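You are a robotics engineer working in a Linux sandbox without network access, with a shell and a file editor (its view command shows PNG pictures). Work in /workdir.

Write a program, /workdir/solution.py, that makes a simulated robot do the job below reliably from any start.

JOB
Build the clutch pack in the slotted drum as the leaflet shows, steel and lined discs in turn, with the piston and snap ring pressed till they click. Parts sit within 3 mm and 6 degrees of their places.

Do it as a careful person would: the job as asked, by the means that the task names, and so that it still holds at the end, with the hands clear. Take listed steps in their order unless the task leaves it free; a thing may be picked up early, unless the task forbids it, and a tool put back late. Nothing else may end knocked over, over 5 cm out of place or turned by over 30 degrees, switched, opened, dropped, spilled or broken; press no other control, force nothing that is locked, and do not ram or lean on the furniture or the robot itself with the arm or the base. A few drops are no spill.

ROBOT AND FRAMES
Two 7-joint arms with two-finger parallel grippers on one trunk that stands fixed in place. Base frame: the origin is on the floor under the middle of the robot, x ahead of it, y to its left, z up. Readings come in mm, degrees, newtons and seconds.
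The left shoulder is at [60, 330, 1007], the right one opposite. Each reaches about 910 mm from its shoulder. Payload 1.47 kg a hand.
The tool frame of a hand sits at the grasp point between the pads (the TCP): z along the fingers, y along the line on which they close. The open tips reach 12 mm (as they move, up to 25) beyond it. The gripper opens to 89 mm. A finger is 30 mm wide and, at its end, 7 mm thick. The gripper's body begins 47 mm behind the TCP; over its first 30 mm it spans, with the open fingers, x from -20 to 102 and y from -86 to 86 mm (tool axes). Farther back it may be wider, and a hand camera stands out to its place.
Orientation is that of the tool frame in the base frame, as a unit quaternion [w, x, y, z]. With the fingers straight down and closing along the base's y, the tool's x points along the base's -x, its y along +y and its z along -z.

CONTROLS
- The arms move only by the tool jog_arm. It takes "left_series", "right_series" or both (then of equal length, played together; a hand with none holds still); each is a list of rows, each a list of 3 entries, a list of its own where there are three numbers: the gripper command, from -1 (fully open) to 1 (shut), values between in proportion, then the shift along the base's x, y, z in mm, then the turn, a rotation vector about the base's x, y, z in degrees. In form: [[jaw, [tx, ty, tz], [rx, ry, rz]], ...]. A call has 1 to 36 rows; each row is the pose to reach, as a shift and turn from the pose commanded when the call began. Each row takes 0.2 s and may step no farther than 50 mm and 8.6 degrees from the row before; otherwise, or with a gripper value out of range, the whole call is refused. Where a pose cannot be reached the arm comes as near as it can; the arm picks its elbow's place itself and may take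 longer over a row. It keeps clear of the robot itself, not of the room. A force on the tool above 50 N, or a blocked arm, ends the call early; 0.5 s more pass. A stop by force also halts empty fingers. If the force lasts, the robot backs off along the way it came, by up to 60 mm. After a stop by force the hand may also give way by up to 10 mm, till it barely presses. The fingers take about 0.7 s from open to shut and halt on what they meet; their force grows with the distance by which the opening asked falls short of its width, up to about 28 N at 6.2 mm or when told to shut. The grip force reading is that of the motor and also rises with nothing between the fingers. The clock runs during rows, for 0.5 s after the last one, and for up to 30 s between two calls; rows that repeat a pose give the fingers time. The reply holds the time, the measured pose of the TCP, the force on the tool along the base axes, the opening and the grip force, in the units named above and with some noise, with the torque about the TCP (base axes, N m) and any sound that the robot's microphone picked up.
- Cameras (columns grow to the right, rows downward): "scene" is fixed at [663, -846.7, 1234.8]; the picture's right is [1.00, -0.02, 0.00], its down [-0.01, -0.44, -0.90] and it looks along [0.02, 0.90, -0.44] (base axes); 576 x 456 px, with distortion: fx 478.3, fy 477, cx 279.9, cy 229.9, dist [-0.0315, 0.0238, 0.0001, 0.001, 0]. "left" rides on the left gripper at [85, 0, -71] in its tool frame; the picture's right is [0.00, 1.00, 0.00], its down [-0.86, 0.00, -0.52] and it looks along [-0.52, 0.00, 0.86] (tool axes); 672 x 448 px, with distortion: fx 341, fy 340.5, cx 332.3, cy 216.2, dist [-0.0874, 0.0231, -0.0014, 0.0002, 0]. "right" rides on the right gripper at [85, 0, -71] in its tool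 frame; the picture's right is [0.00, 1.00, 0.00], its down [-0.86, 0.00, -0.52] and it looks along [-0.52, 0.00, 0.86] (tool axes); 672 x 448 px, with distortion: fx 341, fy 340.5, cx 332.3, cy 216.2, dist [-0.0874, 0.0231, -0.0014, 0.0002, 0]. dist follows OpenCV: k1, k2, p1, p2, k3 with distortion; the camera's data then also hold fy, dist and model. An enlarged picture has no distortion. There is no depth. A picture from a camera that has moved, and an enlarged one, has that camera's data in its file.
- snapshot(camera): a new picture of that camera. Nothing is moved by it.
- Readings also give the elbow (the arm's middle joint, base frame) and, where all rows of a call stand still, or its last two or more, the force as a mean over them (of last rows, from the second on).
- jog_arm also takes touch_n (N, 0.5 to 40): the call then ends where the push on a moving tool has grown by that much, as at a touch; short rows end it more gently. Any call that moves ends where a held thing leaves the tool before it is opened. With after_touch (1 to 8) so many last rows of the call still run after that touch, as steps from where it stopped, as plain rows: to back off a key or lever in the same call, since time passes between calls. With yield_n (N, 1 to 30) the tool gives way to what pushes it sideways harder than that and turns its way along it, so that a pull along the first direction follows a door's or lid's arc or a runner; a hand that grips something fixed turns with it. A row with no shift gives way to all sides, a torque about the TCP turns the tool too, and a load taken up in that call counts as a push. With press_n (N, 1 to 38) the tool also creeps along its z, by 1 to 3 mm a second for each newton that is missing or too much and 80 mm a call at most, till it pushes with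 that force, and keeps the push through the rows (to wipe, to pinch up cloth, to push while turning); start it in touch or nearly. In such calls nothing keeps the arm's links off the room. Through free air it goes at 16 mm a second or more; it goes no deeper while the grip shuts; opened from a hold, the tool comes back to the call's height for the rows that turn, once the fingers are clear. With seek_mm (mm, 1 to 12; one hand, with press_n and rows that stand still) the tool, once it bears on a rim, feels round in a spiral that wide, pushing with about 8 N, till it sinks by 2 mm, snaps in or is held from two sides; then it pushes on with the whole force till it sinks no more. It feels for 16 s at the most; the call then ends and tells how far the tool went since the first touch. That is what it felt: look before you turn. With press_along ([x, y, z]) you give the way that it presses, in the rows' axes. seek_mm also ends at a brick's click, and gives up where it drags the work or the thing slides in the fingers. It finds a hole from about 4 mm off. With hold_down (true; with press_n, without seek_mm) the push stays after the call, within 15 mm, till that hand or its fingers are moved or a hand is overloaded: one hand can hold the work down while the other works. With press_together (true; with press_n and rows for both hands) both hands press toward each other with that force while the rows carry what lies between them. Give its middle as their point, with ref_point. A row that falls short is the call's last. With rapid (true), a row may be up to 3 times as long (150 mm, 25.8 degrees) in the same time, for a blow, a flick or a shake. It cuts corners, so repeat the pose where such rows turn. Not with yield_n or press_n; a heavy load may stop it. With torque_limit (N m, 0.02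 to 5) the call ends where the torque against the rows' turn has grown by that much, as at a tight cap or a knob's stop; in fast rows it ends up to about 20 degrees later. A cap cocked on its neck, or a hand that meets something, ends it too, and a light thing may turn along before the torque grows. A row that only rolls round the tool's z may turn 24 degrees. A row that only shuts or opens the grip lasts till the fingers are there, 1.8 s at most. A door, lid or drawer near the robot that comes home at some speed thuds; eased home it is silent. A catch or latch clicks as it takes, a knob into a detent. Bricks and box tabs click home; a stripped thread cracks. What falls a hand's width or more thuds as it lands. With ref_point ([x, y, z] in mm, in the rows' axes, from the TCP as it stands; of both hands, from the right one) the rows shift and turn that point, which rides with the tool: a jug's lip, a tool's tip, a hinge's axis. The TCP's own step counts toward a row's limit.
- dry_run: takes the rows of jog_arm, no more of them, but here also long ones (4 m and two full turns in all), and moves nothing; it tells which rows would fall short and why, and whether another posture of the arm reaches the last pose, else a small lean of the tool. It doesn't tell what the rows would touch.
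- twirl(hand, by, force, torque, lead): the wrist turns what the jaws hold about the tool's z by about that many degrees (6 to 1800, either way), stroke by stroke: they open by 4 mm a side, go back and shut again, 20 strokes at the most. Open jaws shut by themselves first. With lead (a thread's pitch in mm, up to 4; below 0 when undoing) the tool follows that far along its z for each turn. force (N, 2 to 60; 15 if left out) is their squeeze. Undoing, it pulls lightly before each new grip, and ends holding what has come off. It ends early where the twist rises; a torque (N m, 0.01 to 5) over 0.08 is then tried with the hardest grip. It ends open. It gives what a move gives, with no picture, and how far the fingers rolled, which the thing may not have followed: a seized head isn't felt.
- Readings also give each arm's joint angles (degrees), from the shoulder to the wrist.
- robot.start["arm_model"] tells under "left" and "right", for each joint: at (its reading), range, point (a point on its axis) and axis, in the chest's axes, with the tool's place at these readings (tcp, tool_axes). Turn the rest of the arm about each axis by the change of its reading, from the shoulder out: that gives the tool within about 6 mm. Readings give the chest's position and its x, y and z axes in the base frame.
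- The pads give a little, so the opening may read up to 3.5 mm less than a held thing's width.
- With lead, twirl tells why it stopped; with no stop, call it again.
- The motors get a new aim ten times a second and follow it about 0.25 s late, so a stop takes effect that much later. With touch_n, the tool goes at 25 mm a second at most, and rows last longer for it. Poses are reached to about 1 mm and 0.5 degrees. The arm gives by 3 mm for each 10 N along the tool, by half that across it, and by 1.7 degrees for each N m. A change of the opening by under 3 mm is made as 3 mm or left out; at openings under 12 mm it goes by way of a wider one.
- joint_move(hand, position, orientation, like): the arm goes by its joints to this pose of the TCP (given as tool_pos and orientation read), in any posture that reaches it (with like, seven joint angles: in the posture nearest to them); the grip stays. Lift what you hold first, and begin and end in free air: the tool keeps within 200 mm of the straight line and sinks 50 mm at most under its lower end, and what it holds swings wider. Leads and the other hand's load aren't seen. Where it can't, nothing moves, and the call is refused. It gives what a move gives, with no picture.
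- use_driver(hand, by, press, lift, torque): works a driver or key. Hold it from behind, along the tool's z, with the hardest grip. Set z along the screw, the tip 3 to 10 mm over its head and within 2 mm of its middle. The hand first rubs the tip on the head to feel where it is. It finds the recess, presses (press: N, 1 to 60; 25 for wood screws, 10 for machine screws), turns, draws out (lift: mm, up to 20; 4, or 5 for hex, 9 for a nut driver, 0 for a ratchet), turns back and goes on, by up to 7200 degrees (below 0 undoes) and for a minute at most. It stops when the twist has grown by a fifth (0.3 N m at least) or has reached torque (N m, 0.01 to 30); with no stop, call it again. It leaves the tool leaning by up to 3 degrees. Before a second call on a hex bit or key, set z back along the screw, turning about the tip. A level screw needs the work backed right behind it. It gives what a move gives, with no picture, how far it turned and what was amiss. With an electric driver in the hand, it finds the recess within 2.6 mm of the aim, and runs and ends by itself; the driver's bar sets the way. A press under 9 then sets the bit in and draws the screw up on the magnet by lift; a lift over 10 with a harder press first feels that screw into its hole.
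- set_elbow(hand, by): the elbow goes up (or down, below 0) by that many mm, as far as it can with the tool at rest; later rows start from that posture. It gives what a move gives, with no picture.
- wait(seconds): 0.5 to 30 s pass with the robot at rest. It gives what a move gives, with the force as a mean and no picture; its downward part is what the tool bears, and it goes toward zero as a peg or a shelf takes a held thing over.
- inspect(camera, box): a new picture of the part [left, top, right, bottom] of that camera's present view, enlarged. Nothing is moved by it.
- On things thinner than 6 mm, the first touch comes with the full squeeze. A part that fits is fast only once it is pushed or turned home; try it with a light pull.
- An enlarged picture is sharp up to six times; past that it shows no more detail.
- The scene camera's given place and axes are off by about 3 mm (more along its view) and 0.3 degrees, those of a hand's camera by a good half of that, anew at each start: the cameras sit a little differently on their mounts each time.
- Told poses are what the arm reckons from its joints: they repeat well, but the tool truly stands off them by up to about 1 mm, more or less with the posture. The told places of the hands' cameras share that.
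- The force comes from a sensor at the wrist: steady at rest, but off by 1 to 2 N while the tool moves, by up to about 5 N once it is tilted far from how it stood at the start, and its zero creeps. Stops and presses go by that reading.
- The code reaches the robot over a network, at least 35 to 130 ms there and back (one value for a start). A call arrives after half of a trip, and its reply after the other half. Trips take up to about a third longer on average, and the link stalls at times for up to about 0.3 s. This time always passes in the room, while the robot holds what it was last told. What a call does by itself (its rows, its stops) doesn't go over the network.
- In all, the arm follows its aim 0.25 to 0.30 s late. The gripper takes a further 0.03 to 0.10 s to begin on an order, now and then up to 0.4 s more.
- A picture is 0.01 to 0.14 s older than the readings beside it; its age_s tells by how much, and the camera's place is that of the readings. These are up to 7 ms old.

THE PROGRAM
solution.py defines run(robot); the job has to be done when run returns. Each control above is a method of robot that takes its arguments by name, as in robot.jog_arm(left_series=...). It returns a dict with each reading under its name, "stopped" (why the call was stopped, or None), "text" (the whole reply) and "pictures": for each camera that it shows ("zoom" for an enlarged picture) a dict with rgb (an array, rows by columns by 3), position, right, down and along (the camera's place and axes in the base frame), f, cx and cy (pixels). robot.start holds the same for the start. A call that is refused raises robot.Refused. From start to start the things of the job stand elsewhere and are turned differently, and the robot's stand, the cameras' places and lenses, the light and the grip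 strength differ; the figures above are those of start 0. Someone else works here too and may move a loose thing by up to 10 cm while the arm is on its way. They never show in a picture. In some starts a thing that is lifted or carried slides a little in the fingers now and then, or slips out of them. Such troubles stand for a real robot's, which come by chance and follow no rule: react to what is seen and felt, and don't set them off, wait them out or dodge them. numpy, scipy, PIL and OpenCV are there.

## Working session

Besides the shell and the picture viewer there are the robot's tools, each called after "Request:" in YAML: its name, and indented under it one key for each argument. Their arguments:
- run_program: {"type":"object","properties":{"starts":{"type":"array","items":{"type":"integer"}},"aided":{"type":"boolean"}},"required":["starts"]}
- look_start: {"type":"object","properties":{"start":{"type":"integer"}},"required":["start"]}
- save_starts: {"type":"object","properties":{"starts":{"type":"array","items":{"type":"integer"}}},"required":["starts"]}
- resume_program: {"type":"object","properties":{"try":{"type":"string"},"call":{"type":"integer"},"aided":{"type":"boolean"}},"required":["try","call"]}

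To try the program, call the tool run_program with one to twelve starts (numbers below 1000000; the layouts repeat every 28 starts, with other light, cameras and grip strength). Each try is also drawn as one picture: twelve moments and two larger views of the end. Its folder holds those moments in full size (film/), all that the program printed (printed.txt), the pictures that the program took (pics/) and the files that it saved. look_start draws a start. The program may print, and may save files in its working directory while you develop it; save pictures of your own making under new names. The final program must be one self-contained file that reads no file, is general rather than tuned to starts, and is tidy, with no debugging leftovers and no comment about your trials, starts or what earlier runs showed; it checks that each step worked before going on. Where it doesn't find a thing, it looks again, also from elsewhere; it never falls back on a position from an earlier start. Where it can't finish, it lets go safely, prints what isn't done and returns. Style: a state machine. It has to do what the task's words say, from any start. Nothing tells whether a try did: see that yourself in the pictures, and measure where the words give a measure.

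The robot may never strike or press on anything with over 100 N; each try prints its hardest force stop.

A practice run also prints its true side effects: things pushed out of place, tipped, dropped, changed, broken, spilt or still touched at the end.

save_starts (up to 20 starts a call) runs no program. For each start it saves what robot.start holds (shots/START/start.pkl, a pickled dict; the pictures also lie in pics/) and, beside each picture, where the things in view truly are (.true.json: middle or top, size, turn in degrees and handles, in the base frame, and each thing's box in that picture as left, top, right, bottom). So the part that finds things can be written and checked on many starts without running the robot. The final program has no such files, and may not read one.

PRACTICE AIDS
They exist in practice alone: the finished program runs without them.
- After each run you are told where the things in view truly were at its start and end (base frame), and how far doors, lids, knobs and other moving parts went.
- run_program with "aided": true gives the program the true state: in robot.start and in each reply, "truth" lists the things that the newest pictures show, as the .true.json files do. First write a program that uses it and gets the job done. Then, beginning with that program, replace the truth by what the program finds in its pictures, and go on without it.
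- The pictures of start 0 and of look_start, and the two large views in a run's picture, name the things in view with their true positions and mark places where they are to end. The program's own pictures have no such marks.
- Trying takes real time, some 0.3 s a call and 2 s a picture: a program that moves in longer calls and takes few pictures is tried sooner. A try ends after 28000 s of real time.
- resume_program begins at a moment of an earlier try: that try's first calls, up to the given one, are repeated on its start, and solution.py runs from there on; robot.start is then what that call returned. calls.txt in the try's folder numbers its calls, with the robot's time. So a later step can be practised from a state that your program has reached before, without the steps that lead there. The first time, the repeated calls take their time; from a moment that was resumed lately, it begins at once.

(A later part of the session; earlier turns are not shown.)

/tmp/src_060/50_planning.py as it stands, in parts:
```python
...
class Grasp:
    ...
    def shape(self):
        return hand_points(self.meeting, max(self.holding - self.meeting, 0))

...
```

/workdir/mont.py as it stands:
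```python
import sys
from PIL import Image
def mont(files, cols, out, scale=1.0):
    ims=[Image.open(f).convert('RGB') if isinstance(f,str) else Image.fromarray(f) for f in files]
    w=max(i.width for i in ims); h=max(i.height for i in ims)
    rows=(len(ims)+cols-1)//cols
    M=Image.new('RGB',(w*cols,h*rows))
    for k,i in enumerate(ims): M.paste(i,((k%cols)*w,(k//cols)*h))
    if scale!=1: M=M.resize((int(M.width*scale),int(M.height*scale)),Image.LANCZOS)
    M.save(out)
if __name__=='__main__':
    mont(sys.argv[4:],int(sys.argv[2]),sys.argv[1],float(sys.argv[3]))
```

```bash
cd /workdir; cat src/30_vision.py src/35_finding.py src/60_hand.py
```

```text
# ---------------------------------------------------------------------------------------------
# Vision
# ---------------------------------------------------------------------------------------------
def tone_of(picture):
    """Logarithms of a picture's colours, with the grain smoothed away."""
    return cv2.GaussianBlur(np.log(np.asarray(picture["rgb"], np.float32) + 14), (0, 0), 0.8)


def colour_cast(pictures):
    """The tint of the pictures' bright parts, which are the trays."""
    tones = np.vstack([tone_of(picture)[::4, ::4].reshape(-1, 3) for picture in pictures])
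    low, high = np.percentile(tones[:, 1], (78, 94))
    bright = np.median(tones[(tones[:, 1] >= low) & (tones[:, 1] <= high)], 0)
    return bright - bright[1]


class View:
    """An enlarged (undistorted) picture with its camera, and the fingers that stand in it."""

    def __init__(self, picture, tool, opening, offset=(0, 0, 0), cast=(0, 0, 0)):
        self.rgb = np.asarray(picture["rgb"])
        self.f, self.middle = picture["f"], np.array([picture["cx"], picture["cy"]])
        self.axes = np.array([picture[key] for key in ("right", "down", "along")], float)
        self.eye = np.array(picture["position"], float) + tool.R @ offset
        self.tone = tone_of(picture)
        self.white = np.percentile(self.tone[::4, ::4, 1], 92) + np.array(cast)
        self.tool = tool
        self.free = np.zeros(self.rgb.shape[:2], np.uint8)
        self.free[3:-3, 3:-3] = 1
        for block in finger_blocks(opening):
            grown = block + 1.2 * np.sign(block - block.mean(0))
            hull = cv2.convexHull(np.round(self.pixels(tool.world(grown))).astype(np.int32))
            cv2.fillConvexPoly(self.free, hull, 0)

    def pixels(self, points):
        p = (points - self.eye) @ self.axes.T
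        return self.middle + self.f * p[..., :2] / np.maximum(p[..., 2:], 1.0)

    def scale(self, point):
        """Pixels to the millimetre at a point."""
        return self.f / max((point - self.eye) @ self.axes[2], 1.0)

    def onto_level(self, pixels, z):
        rays = np.column_stack([(pixels - self.middle) / self.f, np.ones(len(pixels))]) @ self.axes
        return self.eye + rays * (z - self.eye[2]) / np.minimum(rays[:, 2:], -0.05)

    def sample(self, pixels, picture=None):
        pixels = pixels.astype(np.float32)
        picture = self.tone if picture is None else picture
        return cv2.remap(picture, pixels[..., 0], pixels[..., 1], cv2.INTER_LINEAR)

    def shows(self, points):
        return self.sample(self.pixels(points)[None], self.free)[0] > 0

    def edges_across(self, points, tangents, reach):
        """Edges met on lines across an outline, within reach (mm) of its points.

        Gives the edges' offsets (mm) and strengths (0 to 1), and for each point the direction in
        space whose motion changes the offset.
        """
        scale = self.scale(points.mean(0))
        pixels = self.pixels(points)
        along = unit(self.pixels(points + 0.1 * tangents) - pixels)
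        across = np.column_stack([along[:, 1], -along[:, 0]])
        steps = np.arange(-np.ceil(reach * scale) - 2, np.ceil(reach * scale) + 3)
        line = pixels[:, None] + across[:, None] * steps[:, None]
        side = along[:, None] * np.clip(0.45 * scale, 0.8, 2.0)
        tone = (self.sample(line - side) + self.sample(line) + self.sample(line + side)) / 3
        slope = np.linalg.norm(tone[:, 2:] - tone[:, :-2], axis=2)
        before, here, after = slope[:, :-2], slope[:, 1:-1], slope[:, 2:]
        peak = (here >= before) & (here > after)
        fine = 0.5 * (after - before) / np.maximum(2 * here - before - after, 1e-6)
        offsets = (steps[2:-2] + np.clip(fine, -0.5, 0.5)) / scale
        strengths = peak * here ** 2 / (here ** 2 + 0.11 ** 2)
        p = (points - self.eye) @ self.axes.T
        sway = np.column_stack([across, -(across * p[:, :2]).sum(1) / p[:, 2]])
        return offsets, strengths, (sway * self.f / p[:, 2:] / scale) @ self.axes


def visible_edges(kind, pose, view, screens=()):
    """Points and tangents of the outline that a view should show, and which of them tell yaw."""
    rows = kind.outline
    eye = pose.local(view.eye)
    outward = np.column_stack([rows[:, 4], -rows[:, 3], np.zeros(len(rows))])
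    facing = (outward * unit(eye - rows[:, :3])).sum(1)
    feet = rows[rows[:, 6] * facing * view.scale(pose.c) > 2.0].copy()
    feet[:, 2] -= feet[:, 6]
    rows = np.vstack([rows, feet])
    points, tangents = pose.world(rows[:, :3]), rows[:, 3:6] @ pose.R.T
    seen = view.shows(points) & ~Thing(kind, pose).hides(points, view.eye, -0.8)
    seen &= np.abs((tangents * unit(view.eye - points)).sum(1)) < 0.97
    for screen in screens:
        seen &= ~screen.hides(points, view.eye, 0.8)
    return points[seen], tangents[seen], rows[seen, 7] > 0


def best_step(offsets, strengths, jacobian, widths, stiffness):
    """The step that lays an outline on the edges near it, narrowing what counts as near."""
    step = np.zeros(jacobian.shape[1])
    for width in widths:
        pull = strengths * np.exp(-0.5 * ((offsets - (jacobian @ step)[:, None]) / width) ** 2)
        total = pull.sum(1)
        aim = (pull * offsets).sum(1) / (total + 1e-9)
        weighted = jacobian * (total / (total + 0.25))[:, None]
        step = np.linalg.solve(weighted.T @ jacobian + np.diag(stiffness), weighted.T @ aim)
    return step


def agreement(kind, pose, views, screens=(), telling_only=False):
    """Share of the outline that lies on edges, and how many of its points are in view."""
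    hits = [np.zeros(0)]
    for view in views:
        points, tangents, telling = visible_edges(kind, pose, view, screens)
        if telling_only:
            points, tangents = points[telling], tangents[telling]
        if len(points):
            width = max(0.3, 0.8 / view.scale(pose.c))
            offsets, strengths, _ = view.edges_across(points, tangents, 2 * width)
            hits.append((strengths * np.exp(-0.5 * (offsets / width) ** 2)).max(1))
    hits = np.concatenate(hits)
    return float(hits.sum() / (len(hits) + 10)), len(hits)


def fit(kind, pose, views, widths, screens=(), free="xyztw", round_only=False):
    """Moves a pose till its outline lies on the pictures' edges.

    free names what may change: x, y, z, t(ilt) and w (yaw). With round_only the edges that tell
    the yaw are left out.
    """
    stiffness = np.array([0.05 if key in free else 1e9 for key in "xyzttw"])
    if round_only or not kind.keyed:
        stiffness[5] = 1e9
    for width in widths:
        reach = 2.5 * width + 0.3
        found = []
        for view in views:
            points, tangents, telling = visible_edges(kind, pose, view, screens)
            if round_only:
                points, tangents = points[~telling], tangents[~telling]
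            if len(points) > 10:
                offsets, strengths, sway = view.edges_across(points, tangents, reach)
                best = np.argsort(-strengths * np.exp(-0.1 * (offsets / width) ** 2), 1)[:, :3]
                turning = np.cross(points - pose.c, sway) @ pose.R / kind.radius
                found.append((np.take_along_axis(offsets, best, 1),
                              np.take_along_axis(strengths, best, 1), np.hstack([sway, turning])))
        if not found:
            break
        offsets, strengths, jacobian = (np.vstack(column) for column in zip(*found))
        step = best_step(offsets, strengths, jacobian, width * np.linspace(1, 0.7, 4),
                         stiffness + 0.3 * width ** 2)
        pose = Pose(pose.c + step[:3], pose.R @ turn(np.degrees(step[3:] / kind.radius)))
    return pose


def best_yaw(kind, pose, views, screens=()):
    """The pose turned about its own axis to where lugs, teeth or gap show."""
    if not kind.keyed:
        return pose
    if kind is SNAP:
        angles = np.arange(0, 360, 2.0)
        points = pose.world(ring(41.2, len(angles)))
        votes = np.zeros(len(angles))
        for view in views:
            seen = view.shows(points) & ~np.any([s.hides(points, view.eye, 1) for s in screens], 0)
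            tone = view.sample(view.pixels(points)[None])[0]
            yellow = tone[:, :2].mean(1) - tone[:, 2]
            if seen.sum() > 30:
                votes += seen * np.clip(np.median(yellow[seen]) - yellow - 0.2, -0.2, 0.3)
        gap = sum(np.roll(votes, k) for k in range(-5, 6))
        return pose.spun(angles[np.argmax(gap)])
    angles = np.arange(0, kind.period, 2.0) - kind.period / 2
    scores = [agreement(kind, pose.spun(a), views, screens, True)[0] for a in angles]
    return pose.spun(angles[np.argmax(scores)])


def turned_to_coils(pose, view):
    """The spring pack's pose, turned to where its twelve green coils show between its plates."""
    angles = np.arange(360.0)
    points = pose.world(np.array([ring(r, len(angles), -6.0) for r in (27.5, 28.3, 29.1)]))
    red, green, blue = np.moveaxis(view.sample(view.pixels(points)) - view.white, -1, 0)
    facing = np.maximum(cos(angles - heading(pose.local(view.eye))) - 0.4, 0)
    votes = facing * np.clip(green - np.maximum(red, blue) - 0.1, 0, 0.3).max(0)
    wave = np.array([cos(12 * angles), sin(12 * angles)]) @ votes
    return pose.spun(heading(wave) / 12) if np.linalg.norm(wave) > 0.3 else pose


COARSE, FINE = (2.5, 1.6, 1.0, 0.6), (0.8, 0.5, 0.3, 0.2)


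def refine(kind, pose, views, screens=(), free="xyztw"):
    """A close fit from a pose that is good to about a millimetre and a few degrees."""
    pose = fit(kind, pose, views, (1.2,) + FINE, screens, free)
    return Thing(kind, pose, agreement(kind, pose, views, screens)[0])


def reorient(thing, views, screens=()):
    """The same thing, also tried at other yaws."""
    turned = refine(thing.kind, best_yaw(thing.kind, thing.pose, views, screens), views, screens)
    return turned if turned.score > thing.score + 0.01 else thing


def locate(kind, pose, views, screens=()):
    """A close fit from a rough place, whatever the tilt and yaw."""
    free = "xyzw" if kind is DRUM else "xyztw"
    ray = unit(np.mean([unit(view.eye - pose.c) for view in views], 0))
    starts = [pose.shifted(ray * depth) for depth in (0, -7, 7)]
    if "t" in free:
        starts += [Pose(pose.c, turn(tilt) @ pose.level().R) for tilt in ring(13, 6)]
    fits = [fit(kind, start, views, COARSE, screens, free, True) for start in starts]
    fits.sort(key=lambda p: -round_agreement(kind, p, views, screens))
    best = None
    for k, rough in enumerate(fits[:3]):
        if any(angle_between(rough.R[:, 2], other.R[:, 2]) < 2 for other in fits[:k]):
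            continue
        thing = refine(kind, best_yaw(kind, rough, views, screens), views, screens, free)
        if best is None or thing.score > best.score:
            best = thing
    return best


def round_agreement(kind, pose, views, screens):
    """Share of the outline that lies on edges, without the parts that depend on the yaw."""
    share, count = agreement(kind, pose, views, screens)
    if not kind.period:
        return share
    telling, told = agreement(kind, pose, views, screens, True)
    return (share * (count + 10) - telling * (told + 10)) / (count - told + 10)


def camera_offset(view, opening):
    """Where the camera truly sits against its told place (tool axes), and how well that fits."""
    rows = finger_outline(opening)
    points, tangents = view.tool.world(rows[:, :3]), rows[:, 3:6] @ view.tool.R.T
    light = view.tone.mean(2, keepdims=True).repeat(3, 2)
    black = np.median(light[view.free == 0])
    silhouette = np.clip(light, black + 0.35, black + 0.85)
    plain = cv2.GaussianBlur(view.rgb.astype(np.float32) / 70, (0, 0), 0.8)
    shift = np.zeros(3)
    for width in (3, 2, 1.2, 0.6, 0.4, 0.3, 0.2):
        view.tone = silhouette if width > 0.5 else plain
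        edges = view.edges_across(points + shift, tangents, 2.5 * width + 0.3)
        shift += best_step(*edges, width * np.linspace(1, 0.7, 4), np.full(3, 0.05))
    strengths = view.edges_across(points + shift, tangents, 0.5)[1]
    return -shift @ view.tool.R, float(strengths.max(1).mean())


GLARE = np.log(250 + 14)        # tone at which a colour is washed out


def coloured_like(kind, tones):
    """Which tones (0 for a picture's brightest parts) have the colour of the kind's top face."""
    red, green, blue = np.moveaxis(tones, -1, 0)
    colours = np.stack([green, red - green, green - blue], -1)
    return np.all((colours > kind.colour[0]) & (colours < kind.colour[1]), -1)


def colour_share(thing, views, screens=()):
    """Share of the top face, as far as it is in view, that has the right colour."""
    points = thing.pose.world(np.vstack([ring(r, 90) for r in np.linspace(*thing.kind.face, 3)]))
    right = [np.arange(10) < 5]
    for view in views:
        seen = view.shows(points) & ~np.any([s.hides(points, view.eye, 1) for s in screens], 0)
        tones = view.sample(view.pixels(points)[None])[0][seen]
        right.append(coloured_like(thing.kind, tones[tones[:, 0] < GLARE] - view.white))
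    return float(np.mean(np.concatenate(right)))


def convincing(thing, views, screens, least_score):
    return thing.score > least_score and colour_share(thing, views, screens) > 0.4


def circle_peaks(view, kind, z):
    """Places, with their scores, where a view laid flat at a height shows the kind's circles."""
    rows, columns = view.free.shape
    corners = view.onto_level(np.array([[0, 0], [columns, 0], [0, rows], [columns, rows]]), z)
    low = np.maximum(corners.min(0), view.eye - 400)[:2]
    high = np.minimum(corners.max(0), view.eye + 400)[:2]
    x, y = np.meshgrid(np.arange(low[0], high[0]), np.arange(low[1], high[1]))
    pixels = view.pixels(np.dstack([x, y, np.full(x.shape, z)]))
    tone = view.sample(pixels)
    seen = cv2.erode(view.sample(pixels, view.free), np.ones((5, 5), np.uint8))
    dx, dy = (cv2.Sobel(tone, cv2.CV_32F, *order) / 4 for order in ((1, 0), (0, 1)))
    weight = seen / ((dx * dx + dy * dy).sum(2) + 0.15 ** 2)
    ways = (dx * dx - dy * dy).sum(2) * weight, 2 * (dx * dy).sum(2) * weight

    reach = int(max(kind.circles)) + 5
    u, v = np.meshgrid(*[np.arange(-reach, reach + 1.0)] * 2)
    radius, twice = np.hypot(u, v), 2 * np.arctan2(v, u)
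    rings = sum(np.exp(-0.5 * ((radius - r) / (0.8 + 0.02 * r)) ** 2) / r for r in kind.circles)
    score = sum(cv2.filter2D(way, -1, rings * wave / rings.sum(), borderType=cv2.BORDER_CONSTANT)
                for way, wave in zip(ways, (np.cos(twice), np.sin(twice))))
    face = np.abs(radius - np.mean(kind.face)) < np.ptp(kind.face) / 2 + 0.5
    right = np.float32(seen * coloured_like(kind, tone - view.white))
    score *= np.sqrt(np.abs(cv2.filter2D(right, -1, face / face.sum())))
    peaks = (score == cv2.dilate(score, np.ones((15, 15), np.uint8))) & (score > 0.1)
    return [(s, np.array([a, b, z])) for s, a, b in zip(score[peaks], x[peaks], y[peaks])]


def likely_places(views, kind, z, count):
    """The best places at which the views show a kind's circles at about a height."""
    peaks, places = [peak for view in views for peak in circle_peaks(view, kind, z)], []
    for _, place in sorted(peaks, key=lambda peak: -peak[0]):
        if all(apart(place, other.c) > 10 for other in places):
            places.append(Pose(place))
    return places[:count]


def nearest_views(views, point):
    views = [view for view in views if view.shows(point + ring(25, 6)).any()]
    return sorted(views, key=lambda view: apart(view.eye, point))


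def clash(a, b):
    """Whether two things claim the same room."""
    if apart(a.pose.c, b.pose.c) < 9 and abs(a.pose.c[2] - b.pose.c[2]) < 9:
        return True
    return any(np.mean(other.distance(one.core()) < -0.5) > 0.25 for one, other in ((a, b), (b, a)))


def find_things(views, wanted, bench, known=(), faint=None):
    """The things besides the known ones that the views show, as many of a kind as wanted.

    If none of the kind named as faint is found, a poor fit of it counts too.
    """
    guesses = [Thing(kind, place) for kind, count in wanted.items()
               for place in likely_places(views, kind, bench + kind.rest, 7 + 2 * count)]
    found = []

    def has_room(thing):
        return (sum(t.kind is thing.kind for t in found) < wanted[thing.kind]
                and not any(clash(thing, other) for other in [*known, *found]))

    def take_those_that_fit(candidates, least_score):
        fits = []
        for guess in filter(has_room, candidates):
            near = nearest_views(views, guess.pose.c)
            screens = [t for t in [*known, *found] if apart(t.pose.c, guess.pose.c) < 110]
            thing = locate(guess.kind, guess.pose, near, screens)
            # Views from afar disagree by a millimetre or two, so each one is judged by itself
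            thing.score = np.mean([refine(thing.kind, thing.pose, [view], screens, "xy").score
                                   for view in near[:2]])
            if thing.score > least_score and (share := colour_share(thing, near, screens)) > 0.45:
                fits.append((thing.score + 0.2 * share + 0.1 * len(thing.kind.solids), thing))
        for _, thing in sorted(fits, key=lambda pair: -pair[0]):
            if has_room(thing):
                found.append(thing)

    take_those_that_fit(guesses, 0.6)
    take_those_that_fit(guesses, 0.4)
    if all(thing.kind is not faint for thing in found):
        take_those_that_fit([guess for guess in guesses if guess.kind is faint], 0.28)
    return found


# ---------------------------------------------------------------------------------------------
# An arm with its gripper and camera
# ---------------------------------------------------------------------------------------------
TOUCH = 4.0             # push that ends a guarded move
CLICK_FORCE = 42.0      # the most that both hands together push with
EASY_POSTURE = [0, 0, 0, 100, 0, 70, 0]


class Hand:
    def __init__(self, robot, side):
        self.robot, self.side = robot, side
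        self.read(robot.start)
        self.aim, self.opening = self.pose, self.width
        self.lens = robot.start["pictures"][side]
        self.mount = self.pose.inverse() @ Pose(self.lens["position"], np.column_stack(
            [self.lens[key] for key in ("right", "down", "along")]))
        self.offset = np.zeros(3)   # of the camera against its told place
        self.cast = np.zeros(3)     # of the camera's colours
        self.drum_place = None      # each hand sees the drum a little elsewhere
        self.home = Pose([600, 1.35 * SHOULDERS[side][1], 1030], tool_axes(0, 30))

    def read(self, reply):
        self.reply = reply
        w, x, y, z = reply[self.side + "_orientation"]
        axes = Rotation.from_quat([x, y, z, w]).as_matrix()
        self.pose = Pose(reply[self.side + "_tool_pos"], axes)
        self.force = np.array(reply[self.side + "_force"])
        self.width = reply[self.side + "_grip_width"]
        self.twisted = np.abs(reply[self.side + "_joint angles"][:5:2]).max() > 50
        self.stopped = bool(reply.get("stopped")) or "out of reach" in reply["text"]
        self.clicked = any(sound in (reply.get("heard") or "") for sound in ("snap", "click"))

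    def swing_to(self, goal):
        """Goes to a pose by the joints, ending with the elbow up and the wrist untwisted."""
        x, y, z, w = Rotation.from_matrix(goal.R).as_quat()
        try:
            self.read(self.robot.joint_move(hand=self.side, position=goal.c.tolist(),
                                            orientation=[w, x, y, z], like=EASY_POSTURE))
            self.aim = self.pose
        except self.robot.Refused:
            self.move(goal)

    def play(self, poses, **options):
        """One call with a row for each pose. Tells whether it got there."""
        jaw = float(np.clip(1 - 2 * self.opening / FULL_OPEN, -1, 1))
        rows = [[jaw, (pose.c - self.aim.c).tolist(), turn_between(self.aim.R, pose.R).tolist()]
                for pose in poses]
        self.read(self.robot.jog_arm(**{self.side + "_series": rows}, **options))
        give = 4 + 1.5 * np.linalg.norm(self.force)
        self.stopped |= np.linalg.norm(self.pose.c - poses[-1].c) > give
        self.aim = self.pose if self.stopped else poses[-1]
        return not self.stopped

    def move(self, *goals, pace=45.0, **options):
        """Eases from pose to pose, at most pace mm to a row. Tells whether nothing stopped it."""
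        poses, last = [], self.aim
        for goal in goals:
            shift, rotation = goal.c - last.c, turn_between(last.R, goal.R)
            count = int(1.5 * max(np.linalg.norm(shift) / pace, np.linalg.norm(rotation) / 8)) + 1
            for share in np.arange(1, count + 1) / count:
                share = share * share * (3 - 2 * share)
                poses.append(Pose(last.c + share * shift, turn(share * rotation) @ last.R))
            last = goal
        poses.append(last)
        if not all(self.play(poses[k:k + 36], **options) for k in range(0, len(poses), 36)):
            return False
        if not options and np.linalg.norm(self.pose.c - last.c) > 1.5 and self.force[2] < 1.5:
            self.aim = Pose(self.pose.c, last.R)        # make up for what the arm fell short
            self.play([last, last])
        return not self.stopped

    def feel(self, goal, touch=TOUCH):
        """Goes slowly to a pose, or till it touches something."""
        return self.move(goal, pace=6, touch_n=touch)

    def set_opening(self, opening):
        self.opening = opening
        self.play([self.aim])

    def rock(self, point, swing, end=0.0):
        """Swings to and fro about the upright through a point of the tool, dying away at end."""
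        axis, phases = Pose(self.aim.world(point)), np.arange(45, 1081, 45)
        angles = (end * np.minimum(phases / 360, 1)
                  + swing * np.minimum(2 - phases / 540, 1) * sin(phases))
        self.play([axis.spun(angle) @ axis.inverse() @ self.aim for angle in angles])

    def sink(self, goal, step, most, unloaded):
        """Goes down to a place step by step, pushing with at most a force, and giving way to what
        it meets at the side. unloaded is the force reading in free air."""
        pauses = 0
        while self.pose.c[2] > goal[2] + 0.4 and pauses < 5:
            push = self.force - unloaded
            sideways = np.linalg.norm(push[:2])
            if sideways > (0.7 if push[2] > 1.3 else 1.4):
                give = unit(push[:2]) * min(0.2 + 0.15 * sideways, 0.9)
            else:
                give = np.clip((goal - self.aim.c)[:2], -0.15, 0.15) * (push[2] < 1.3)
            strain = max(push[2], 0.7 * sideways) / most
            down = min(step * max(1 - strain ** 2, 0), self.pose.c[2] - goal[2])
            pauses = pauses + 1 if strain > 0.85 else 0
            if not self.play([self.aim.shifted([*give, -down])]):
                break
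        return self.pose.c[2] < goal[2] + 0.8

    def picture(self, box):
        rows, columns = self.lens["rgb"].shape[:2]
        box = np.clip(np.round(box), 0, [columns, rows] * 2).astype(int).tolist()
        return self.robot.inspect(camera=self.side, box=box)["pictures"]["zoom"]

    def look(self, point, radius, opening=None):
        """An enlarged view of what lies within a radius of a point."""
        p = (self.pose @ self.mount).local(point)
        rays = p[:2] / p[2] + np.array([[-1], [1]]) * radius / p[2]
        rays = rays * (1 + self.lens["dist"][0] * np.minimum(rays ** 2, 1))
        box = (self.lens["f"] * rays + [self.lens["cx"], self.lens["cy"]]).ravel()
        return View(self.picture(box), self.pose, opening or self.width, self.offset, self.cast)

    def calibrate(self):
        """Finds where the camera sits from the open fingers in its picture."""
        picture = self.picture([140, 220, 530, 448])
        offset, quality = camera_offset(View(picture, self.pose, self.width), self.width)
        if quality > 0.85:
            self.offset = offset
        return quality > 0.85

    def pose_to_see(self, point, distance, lean=22):
        """A pose in reach from which the camera looks down on a point."""
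        direction = heading(point - SHOULDERS[self.side])
        for lean in range(lean, 60, 3):
            axes = tool_axes(direction, lean)
            pose = Pose(point - axes @ (CAMERA_PLACE + distance * CLEAR_SIGHT), axes)
            if stretch(self.side, pose.c, pose.R) < FULL_STRETCH - 10:
                break
        return pose


def press_till_click(levels):
    """Pushes down step by step, always with the hand that bears least, but not past its level.

    Tells whether there was a click.
    """
    unloaded = {hand: hand.force for hand in levels}
    for _ in range(50 * len(levels)):
        pushes = {hand: hand.force - unloaded[hand] for hand in levels}
        hand = min(levels, key=lambda h: pushes[h][2] - 0.3 * (h.pose.c[2] - levels[h]))
        push = pushes[hand]
        if sum(pushes.values())[2] > CLICK_FORCE or hand.pose.c[2] < levels[hand]:
            break
        hand.opening = hand.width       # or the jaws would shut against the load that splays them
        hand.play([hand.aim.shifted([*(0.25 * push[:2]), -0.8 if push[2] < 2 else -1.5])])
        if hand.clicked or hand.stopped:
            return hand.clicked
        for other in levels:
            other.read(hand.reply)
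    return False
```

```bash
cd /workdir; ls runs/060_start300/pics | grep png | tr '\n' ' ' | cut -c1-2500
```

```text
000_left.png 000_right.png 000_scene.png 003_zoom.png 007_zoom.png 009_zoom.png 012_zoom.png 014_zoom.png 016_zoom.png 020_zoom.png 023_zoom.png 025_zoom.png 027_zoom.png 032_zoom.png 034_zoom.png 038_zoom.png 041_zoom.png 045_zoom.png 047_zoom.png 049_zoom.png 055_zoom.png 058_zoom.png 108_zoom.png 111_zoom.png 142_zoom.png 144_zoom.png 147_zoom.png 152_zoom.png 154_zoom.png 183_zoom.png 186_zoom.png 188_zoom.png 190_zoom.png 192_zoom.png 198_zoom.png 200_zoom.png 231_zoom.png 233_zoom.png 235_zoom.png 237_zoom.png 239_zoom.png 245_zoom.png 247_zoom.png 272_zoom.png 274_zoom.png 278_zoom.png 280_zoom.png 282_zoom.png 287_zoom.png 289_zoom.png 314_zoom.png 317_zoom.png 320_zoom.png 322_zoom.png 324_zoom.png 330_zoom.png 332_zoom.png 355_zoom.png 357_zoom.png 360_zoom.png 362_zoom.png 364_zoom.png 372_zoom.png 374_zoom.png 376_zoom.png 378_zoom.png 380_zoom.png 382_zoom.png 385_zoom.png 387_zoom.png 390_zoom.png 392_zoom.png 395_zoom.png 397_zoom.png 400_zoom.png 406_zoom.png 408_zoom.png 410_zoom.png 412_zoom.png 414_zoom.png 416_zoom.png 420_zoom.png 422_zoom.png 424_zoom.png 426_zoom.png 430_zoom.png 432_zoom.png 434_zoom.png 439_zoom.png 444_zoom.png 446_zoom.png 448_zoom.png 453_zoom.png 459_zoom.png 461_zoom.png 463_zoom.png 468_zoom.png 475_zoom.png 478_zoom.png 480_zoom.png 485_zoom.png 493_zoom.png 495_zoom.png 497_zoom.png 499_zoom.png 501_zoom.png 506_zoom.png 513_zoom.png 515_zoom.png 517_zoom.png 519_zoom.png 521_zoom.png 526_zoom.png 533_zoom.png 535_zoom.png 537_zoom.png 542_zoom.png 547_zoom.png 549_zoom.png 551_zoom.png 553_zoom.png 555_zoom.png 557_zoom.png 561_zoom.png 563_zoom.png 565_zoom.png 567_zoom.png 
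```

```bash
cd /workdir; cat > dev/pv.py <<'E'
import sys,cv2,numpy as np
run=sys.argv[1]; ims=[]
for n in sys.argv[2:]:
    im=cv2.imread(f'/workdir/runs/{run}/pics/{int(n):03d}_zoom.png'); h=380
    im=(255*(im/255.)**0.8).astype(np.uint8)
    s=min(h/im.shape[0],460/im.shape[1]); im=cv2.resize(im,None,fx=s,fy=s,interpolation=cv2.INTER_AREA)
    o=np.zeros((h,460,3),np.uint8); o[:im.shape[0],:im.shape[1]]=im; cv2.putText(o,n,(5,25),0,.9,(0,0,255),2); ims.append(o)
while len(ims)%3: ims.append(0*ims[0])
cv2.imwrite('/workdir/tmp/m.png',np.vstack([np.hstack(ims[i:i+3]) for i in range(0,len(ims),3)]))
E
python3 dev/pv.py 060_start300 360 362 364 372 374 395 397 400 406 408 432 434
```

```text
(no output)
```

View /workdir/tmp/m.png

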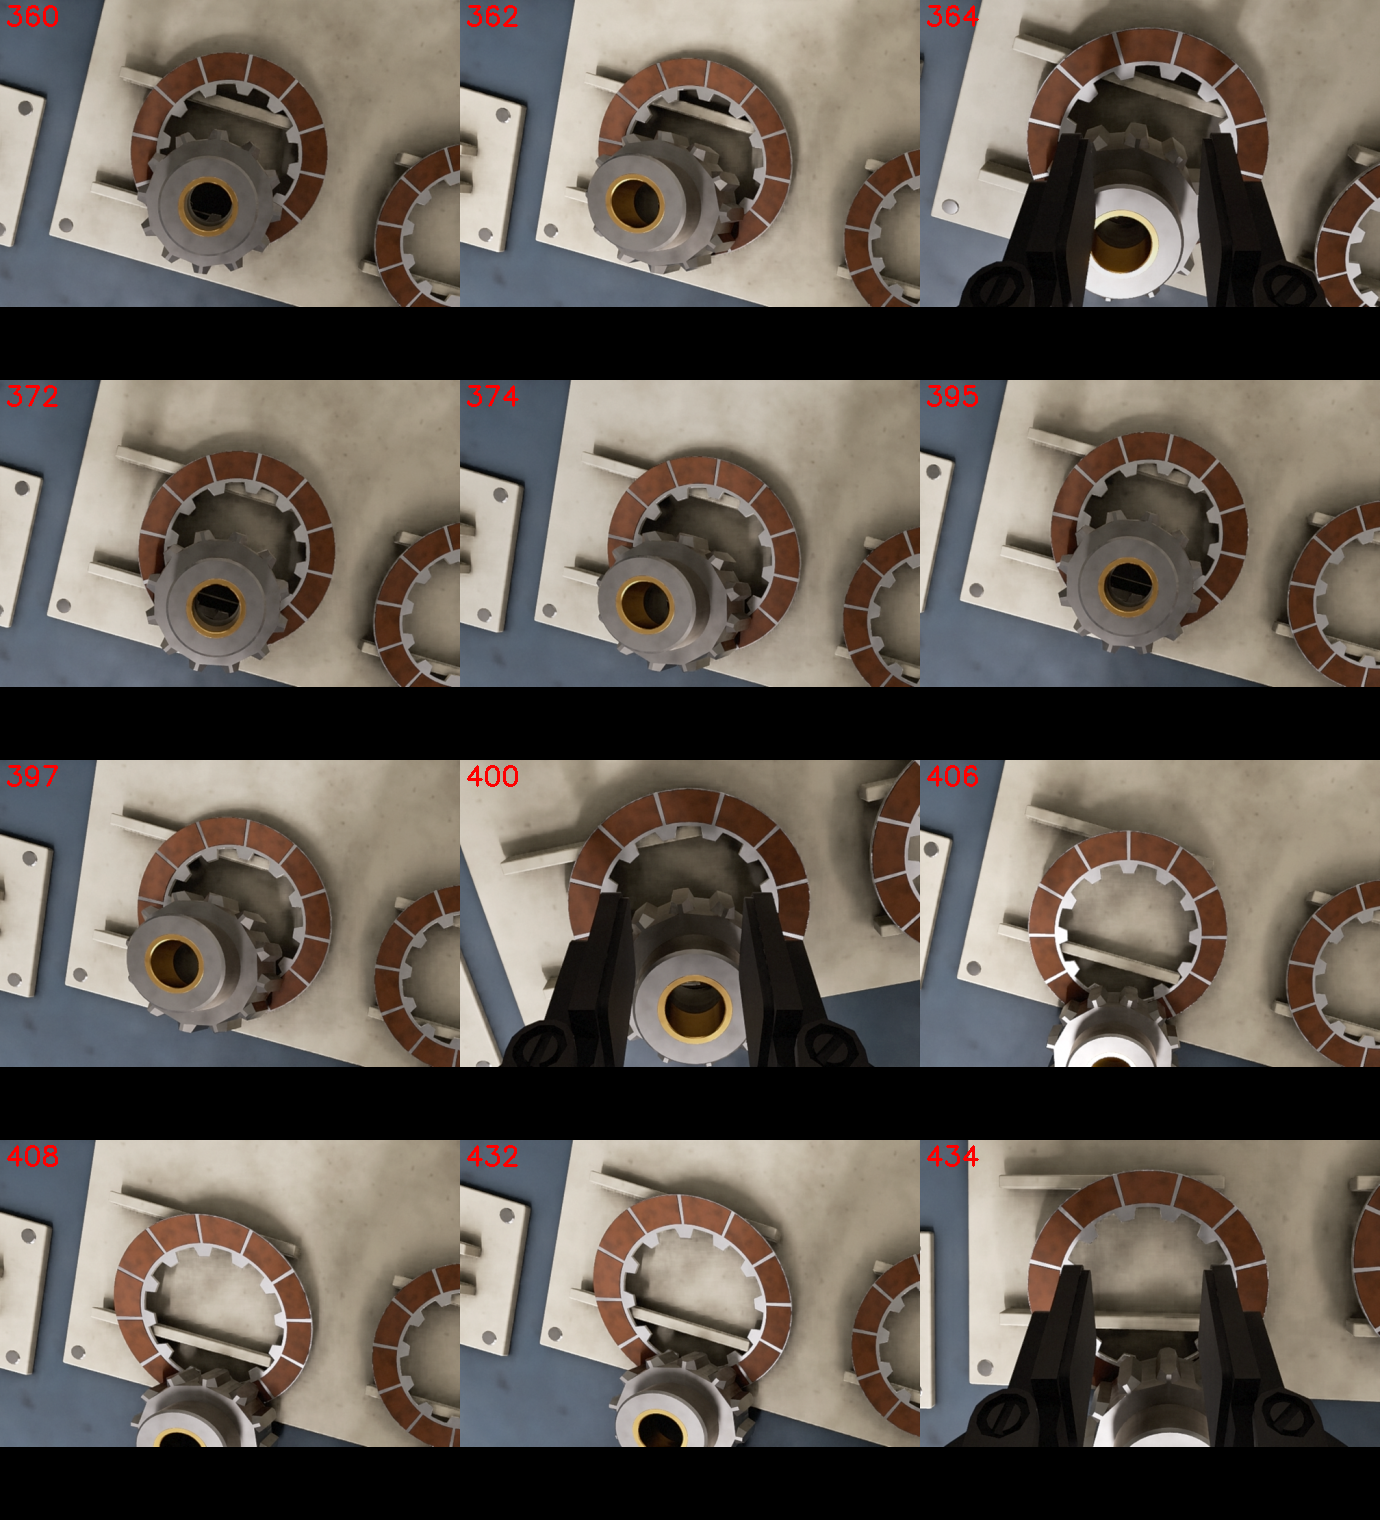

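```bash
cd /workdir; ls dev; cat dev/build.sh; cat dev/debug.py 2>/dev/null | head -150; cat dev/off.py
```

```text
_r.py
build.sh
chaos.py
coil.py
coil2.py
col.py
debug.py
drift.py
e1.py
e10.py
e2.py
e3.py
e4.py
e5.py
e6.py
e7.py
e8.py
e9.py
ed.py
elib.py
ends.py
hubz.py
jumps.py
meas.py
mk.sh
mk2.sh
mover.py
off.py
pv.py
rect.py
resume.py
scores.py
show.sh
sum.py
surv.py
t1.py
t10.py
t11.py
t12.py
t13.py
t14.py
t15.py
t2.py
t2b.py
t3.py
t4.py
t5.py
t6.py
t7.py
t8.py
t9.py
v1.py
x1.py
x2.py
x3.py
xlib.py
yaws.py
#!/bin/bash
cd /workdir; cat src/*.py > solution.py
if [ "$1" != "final" ]; then cat dev/debug.py >> solution.py; [ -n "$1" ] && cat dev/$1 >> solution.py; fi
cd /tmp && python3 -m py_compile /workdir/solution.py && wc -l /workdir/solution.py


# ======== development layer ========
import builtins, pickle, time, traceback
_log = open('log.txt', 'w', buffering=1)
def log(*a): builtins.print(*a, file=_log)
def print(*a): log('PRINT', *a); (builtins.print(*a) if not str(a[0]).startswith('Step') else None)
np.set_printoptions(precision=1, suppress=True, linewidth=170)
NAMES = {'apply piston': PISTON, 'return spring pack': SPRING, 'needle thrust race': RACE, 'lugged steel disc': STEEL, 'lined disc': LINED, 'thick backing disc': BACKING, 'splined hub': HUB, 'snap ring': SNAP, 'slotted drum': DRUM}
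DBG = {'truth': [], 'n': 0, 't': 0, 'views': [], 'pics': 0}
class Spy:
    def __init__(s, r): s.r = r; s.start = r.start; s.Refused = r.Refused
    def __getattr__(s, name):
        def call(**kw):
            rep = getattr(s.r, name)(**kw); DBG['n'] += 1; DBG['last'] = rep; DBG['t'] = rep.get('time', DBG['t'])
            if rep.get('truth') is not None and rep.get('pictures'): DBG['truth'] = rep['truth']
            if name == 'jog_arm':
                h = 'left' if 'left_series' in kw else 'right'
                extra = {k[:14]: str(v)[-170:] for k, v in rep.items() if not k.startswith(('left', 'right', 'chest', 'stopped in')) and k not in ('text', 'pictures', 'truth', 'time') and v is not None}
                opts = {k: v for k, v in kw.items() if 'series' not in k and k != 'press_along'}
                if 'stopped' in extra: extra['stopped'] = 'touch' if 'as much as was asked' in rep['stopped'] else rep['stopped'][8:200]
                f = np.array(rep[h + '_force']); quiet = np.linalg.norm(f - DBG.get('f', 0)) < 0.7 and abs(rep[h + '_grip_width'] - DBG.get('w', 0)) < 1
                if extra or (opts or len(kw[h + '_series']) == 1) and not quiet:
                    DBG['f'], DBG['w'] = f, rep[h + '_grip_width']
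                    log(f"   #{DBG['n']} {h[0]}", *opts, *rep[h + '_tool_pos'], 'F', *rep[h + '_force'], 'w', rep[h + '_grip_width'], 'g', rep[h + '_finger_force'], extra or '')
            return rep
        return call
def vs_truth(t):
    mid = t.pose.world([0, 0, -t.kind.height / 2])
    c = [u for u in DBG['truth'] if NAMES.get(u['name']) is t.kind]
    if not c: return ''
    u = min(c, key=lambda u: np.linalg.norm(mid - u['centre']))
    return f"TRUE {u['centre']} t{u['tilt']} y{u['yaw']:.0f} err {mid - u['centre']}"
def show(t): return 'None' if t is None else f"{t.kind.name[:6]} {t.pose.c} t{t.pose.tilt:.1f} y{t.pose.yaw:.1f} s{t.score:.2f}"
def showg(g):
    if g is None: return 'no grasp'
    return f"{g.side[0]} lean {np.degrees(np.arccos(-g.tool.R[2, 2])):.0f} depth {-g.tool.world([-15, 0, tip_reach(g.meeting)])[2]:.0f} w{g.meeting}{' band' if g.holding == 0 and abs(g.tool.c[0]) + abs(g.tool.c[1]) > 28 else ''} cost {g.cost:.1f}"
import io
STATES = ('choose', 'examine', 'approach', 'take', 'carry', 'lower', 'let_go', 'check', 'press', 'survey', 'put_back', 'recover', 'nudge', 'drag')
_states = []
def _make(name): return object.__new__(globals()[name])
class _P(pickle.Pickler):
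    def persistent_id(s, o):
        if isinstance(o, Kind): return ('kind', o.name)
        if isinstance(o, Spy): return ('robot', 0)
        if isinstance(o, type) and o.__name__ in ('Pose', 'Thing', 'Grasp', 'Hand', 'Station', 'Job'): return ('cls', o.__name__)
        if isinstance(o, dict) and 'left_tool_pos' in o: return ('zeros', 1)
        if isinstance(o, np.ndarray) and o.size > 1e5: return ('zeros', o.shape)
def dump_state(job):
    f = io.BytesIO(); _P(f).dump(job.__dict__); return f.getvalue()
def load_state(data, robot):
    class U(pickle.Unpickler):
        def persistent_load(s, p):
            return {'kind': lambda n: [k for k in NAMES.values() if k.name == n][0], 'robot': lambda n: robot, 'cls': lambda n: globals()[n], 'zeros': lambda n: np.zeros(n, np.uint8)}[p[0]](p[1])
    return U(io.BytesIO(data)).load()
RESUME = None
def _wrap(name):
    f = getattr(Job, name)
    def g(self, *a):
        state = name not in ('find_in_hand', 'find_in_drum', 'measure_drum')
        if state: log(f"#{DBG['n']} t={DBG['t']:.0f} {name}")
        if name in STATES: _states.append((DBG['n'], name, dump_state(self))); pickle.dump(_states, open('states.pkl', 'wb'))
        before = self.thing and self.thing.pose
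        t0 = time.process_time(); r = f(self, *a); cpu = time.process_time() - t0
        if name == 'survey' and self.station: log('   ', *[f"{t.kind.name[:4]}{self.station.frame.local(t.pose.c).round().astype(int).tolist()}t{t.pose.tilt:.0f}s{t.score:.2f}".replace(' ','') for t in self.loose])
        if name == 'prepare': log('   ', [h.offset for h in self.hands.values()])
        if name == 'survey' and self.searches == 1: log('    cast', [np.round(100 * h.cast) for h in self.hands.values()])
        if name == 'measure_drum': log('    drum', r, [h.drum_place for h in self.hands.values()], self.station and round(self.station.frame.yaw, 2))
        pass
        if name == 'examine': log('   ', show(self.thing), vs_truth(self.thing), showg(self.grasp), f'dir {heading((self.thing.pose @ self.grasp.tool).R[:, 0]):.0f}' if self.grasp else '')
        if name == 'approach': log('    close', self.thing.kind.name[:4], self.thing.pose.c - before.c, round(self.thing.pose.yaw - before.yaw, 1), vs_truth(self.thing).split('err')[-1])
        if name == 'find_in_hand':
            if self.held is None: log('    NOT HELD', vs_truth(Thing(self.thing.kind, self.hand.pose @ a[0])))
            else:
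                d = self.grasp.tool @ self.held; t = Thing(self.thing.kind, self.hand.pose @ self.held)
                log('    held', d.c, turn_between(np.eye(3), d.R), f's{agreement(t.kind, t.pose, [r])[0]:.2f} tilt {t.pose.tilt:.1f} yaw {t.pose.yaw:.1f}', vs_truth(t))
        if name == 'carry' and self.release is not None and self.held is not None: log(f"    drop {(self.release @ self.held).c[2] - self.seat.c[2]:.1f} dir {heading(self.release.R[:, 0]):.0f} to", self.release.c)
        if name == 'find_in_drum':
            log('    seen', show(r), r and (r.pose.c - self.station.seat().c), vs_truth(r or Thing(self.due, self.station.seat())))
        if name == 'press': log('    pressed', r.__name__)
        if cpu > 4: log(f'    cpu {cpu:.0f}')
        return r
    g.__name__ = name; setattr(Job, name, g)
for _n in [n for n, f in vars(Job).items() if callable(f) and n not in ('__init__', 'run', 'lifted', 'travel', 'use', 'park', 'look_from_above', 'look_aslant', 'drum_shift', 'sits_well')]: _wrap(_n)
_fd = Station.follow_drum
def _follow(self, views, part):
    a = self.drum.pose; r = _fd(self, views, part); b = self.drum.pose; screens = [part, *self.contents()]
    log('    drum', b.c, f'y{b.yaw:.1f}', 'moved', b.c - a.c if b is not a else 'REJECTED', 's%.2f n%d' % agreement(DRUM, b, views, screens), vs_truth(self.drum)[:36])
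    return r
_rock = Hand.rock
def _rk(self, point, swing, end=0.0):
    log(f'    rock {swing} {end:.1f}'); _rock(self, point, swing, end)
Hand.rock = _rk
Station.follow_drum = _follow
_play = Hand.play
def _pl(self, poses, **o):
    r = _play(self, poses, **o); rep = DBG['last']
    d = self.pose.c - poses[-1].c
    if not rep.get('stopped') and 'press_n' not in o and (self.stopped or np.linalg.norm(d) > 1.5 + 1.2 * np.linalg.norm(self.force)):
        log(f"    #{DBG['n']} ASTRAY", self.aim is not poses[-1], d, turn_between(poses[-1].R, self.pose.R), f'stretch {stretch(self.side, poses[-1].c, poses[-1].R):.0f}', rep[self.side + '_joint angles'], rep[self.side + '_elbow'], [l for l in rep['text'].split('\n') if not l.startswith(('left_', 'right_', 'chest', 'time', 'left joints', 'right joints'))])
    return r
Hand.play = _pl
_View = View.__init__
_picture = Hand.picture
def _pic(self, box):
    p = _picture(self, box); p['n'] = DBG['n']; p['truth'] = DBG['truth']; return p
Hand.picture = _pic
def _view(self, picture, tool, opening, offset=np.zeros(3), cast=np.zeros(3)):
    _View(self, picture, tool, opening, offset, cast)
    p = {k: v for k, v in picture.items() if k not in ('rgb', 'truth')}; p['cast'] = cast
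    pickle.dump((p, cv2.imencode('.jpg', self.rgb[..., ::-1], [1, 96])[1], tool.c, tool.R, opening, offset, picture['truth']), open(f"v{picture['n']:04d}.pkl", 'wb'))
View.__init__ = _view
def run(robot):
    t0 = time.time(); spy = Spy(robot)
    if RESUME: spy.start = {**spy.start, 'pictures': {s: robot.snapshot(camera=s)['pictures'][s] for s in SHOULDERS}}
    job = Job(spy)
    if RESUME:
        DBG['n'], name, data = min(RESUME, key=lambda r: sum(np.linalg.norm(h.pose.c - job.hands[s].pose.c) + np.abs(h.force - job.hands[s].force).sum() for s, h in load_state(r[2], None)['hands'].items()))
        DBG['n'] += 2; old = load_state(data, job.hands['left'].robot)
        for side, h in old['hands'].items(): h.__dict__ = {**job.hands[side].__dict__, **h.__dict__}
        for h in old['hands'].values():
            if 'drum' in h.__dict__: h.drum_place = h.drum.c
        DBG['last'] = robot.start
        job.__dict__.update(old); job.prepare = getattr(job, name)
    try: job.run()
    except Exception: log(traceback.format_exc()); raise
    log('real', round(time.time() - t0), 'cpu', round(time.process_time()))
import sys,glob,pickle,time,os; sys.path.insert(0,'/workdir')
from mont import mont
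for _f in sorted(glob.glob('/workdir/src/*.py')): exec(compile(open(_f).read(),_f,'exec'))
np.set_printoptions(precision=2,suppress=True,linewidth=170)
def _pose(st,h):
    q=st[h+'_orientation']; return Pose(st[h+'_tool_pos'],Rotation.from_quat([q[1],q[2],q[3],q[0]]).as_matrix())
def load_view(f,off=None):
    d=pickle.load(open(f,'rb')); st=d['state']; pic=d['pic']
    h=min(('left','right'),key=lambda h:np.linalg.norm(np.array(st[h+'_tool_pos'])-pic['position']))
    v=View(pic,_pose(st,h),st[h+'_grip_width'],np.zeros(3) if off is None else off[h]); v.hand=h; v.pic=pic; v.w=st[h+'_grip_width']; return v
NAMES={'apply piston':PISTON,'return spring pack':SPRING,'needle thrust race':RACE,'lugged steel disc':STEEL,'lined disc':LINED,'thick backing disc':BACKING,'splined hub':HUB,'snap ring':SNAP,'slotted drum':DRUM}
def draw(view,things,screens=(),gain=1.4,mask=True):
    im=np.clip(255*(view.rgb/255.)**(1/gain),0,255).astype(np.uint8).copy()
    if mask:
        e=cv2.morphologyEx(view.free,cv2.MORPH_GRADIENT,np.ones((2,2),np.uint8))>0; im[e]=(255,0,255)
    for t in things:
        p,_,tell=visible_edges(t.kind,t.pose,view,screens)
        for (u,v),k in zip(view.pixels(p),tell): cv2.circle(im,(int(u*8),int(v*8)),7,(0,255,255) if k else (0,255,0),-1,cv2.LINE_AA,3)
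        u,v=view.pixels(t.pose.c); cv2.putText(im,f'{t.kind.name[:5]} {t.score:.2f}',(int(u)-30,int(v)),0,.45,(255,60,60),1)
    return im
RUNS=sorted(glob.glob('/workdir/runs/010_start*'))+['/workdir/runs/009_start8']

_casts={}
def cast_of(run,tool,off):
    if run not in _casts:
        P={}
        for f in sorted(glob.glob(f'/workdir/runs/{run}/v*.pkl'))[:14]:
            p,j,c,R,o,of,tr=pickle.load(open(f,'rb')); p['rgb']=cv2.imdecode(j,1)[...,::-1]
            if abs(p['position'][2]-1180)<8: P.setdefault(tuple(of),[]).append(p)
        _casts[run]={k:colour_cast(v) for k,v in P.items()}
    return _casts[run].get(tuple(off),np.zeros(3))
def lv(run,n):
    p,j,c,R,o,off,tr=pickle.load(open(f'/workdir/runs/{run}/v{n:04d}.pkl','rb'))
    p['rgb']=cv2.imdecode(j,1)[...,::-1]; v=View(p,Pose(c,R),o,off,p['cast'] if 'cast' in p else cast_of(run,c,off)); v.truth=tr; v.pic=p; v.w=o; return v
def save(ims,name='tmp/m.png',cols=2,h=480):
    ims=[cv2.resize(i,(int(i.shape[1]*h/i.shape[0]),h),interpolation=cv2.INTER_AREA) for i in ims]
    W=max(i.shape[1] for i in ims); ims=[np.pad(i,((0,0),(0,W-i.shape[1]),(0,0))) for i in ims]
    while len(ims)%cols: ims.append(ims[0]*0)
    cv2.imwrite(name,np.vstack([np.hstack(ims[k:k+cols]) for k in range(0,len(ims),cols)])[...,::-1])

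import io
def ls(run,call,name=None):
    S=pickle.load(open(f'/workdir/runs/{run}/states.pkl','rb'))
    data=[s for s in S if s[0]==call and name in (None,s[1])][0][2]
    class U(pickle.Unpickler):
        def persistent_load(s,p): return {'kind':lambda n:[k for k in NAMES.values() if k.name==n][0],'robot':lambda n:None,'cls':lambda n:globals()[n],'zeros':lambda n:np.zeros(n,np.uint8)}[p[0]](p[1])
    j=object.__new__(Job); j.__dict__.update(U(io.BytesIO(data)).load()); return j
LOOSE_KINDS = (PISTON, SPRING, RACE, STEEL, LINED, BACKING, HUB, SNAP)
```

```bash
cd /workdir; python3 dev/pv.py 060_start300 7 9 12 14 20 23 25 27 376 378 380 382; cat runs/060_start300/pics/020_zoom.json
```

```text
{"position": [649.8, -69.1, 1179.4], "right": [-0.0031, -1.0, 0.0027], "down": [-0.9999, 0.0031, 0.0125], "along": [-0.0125, -0.0026, -0.9999], "f": 436.8, "cx": 330.8, "cy": 294.5, "age_s": 0.031}
```

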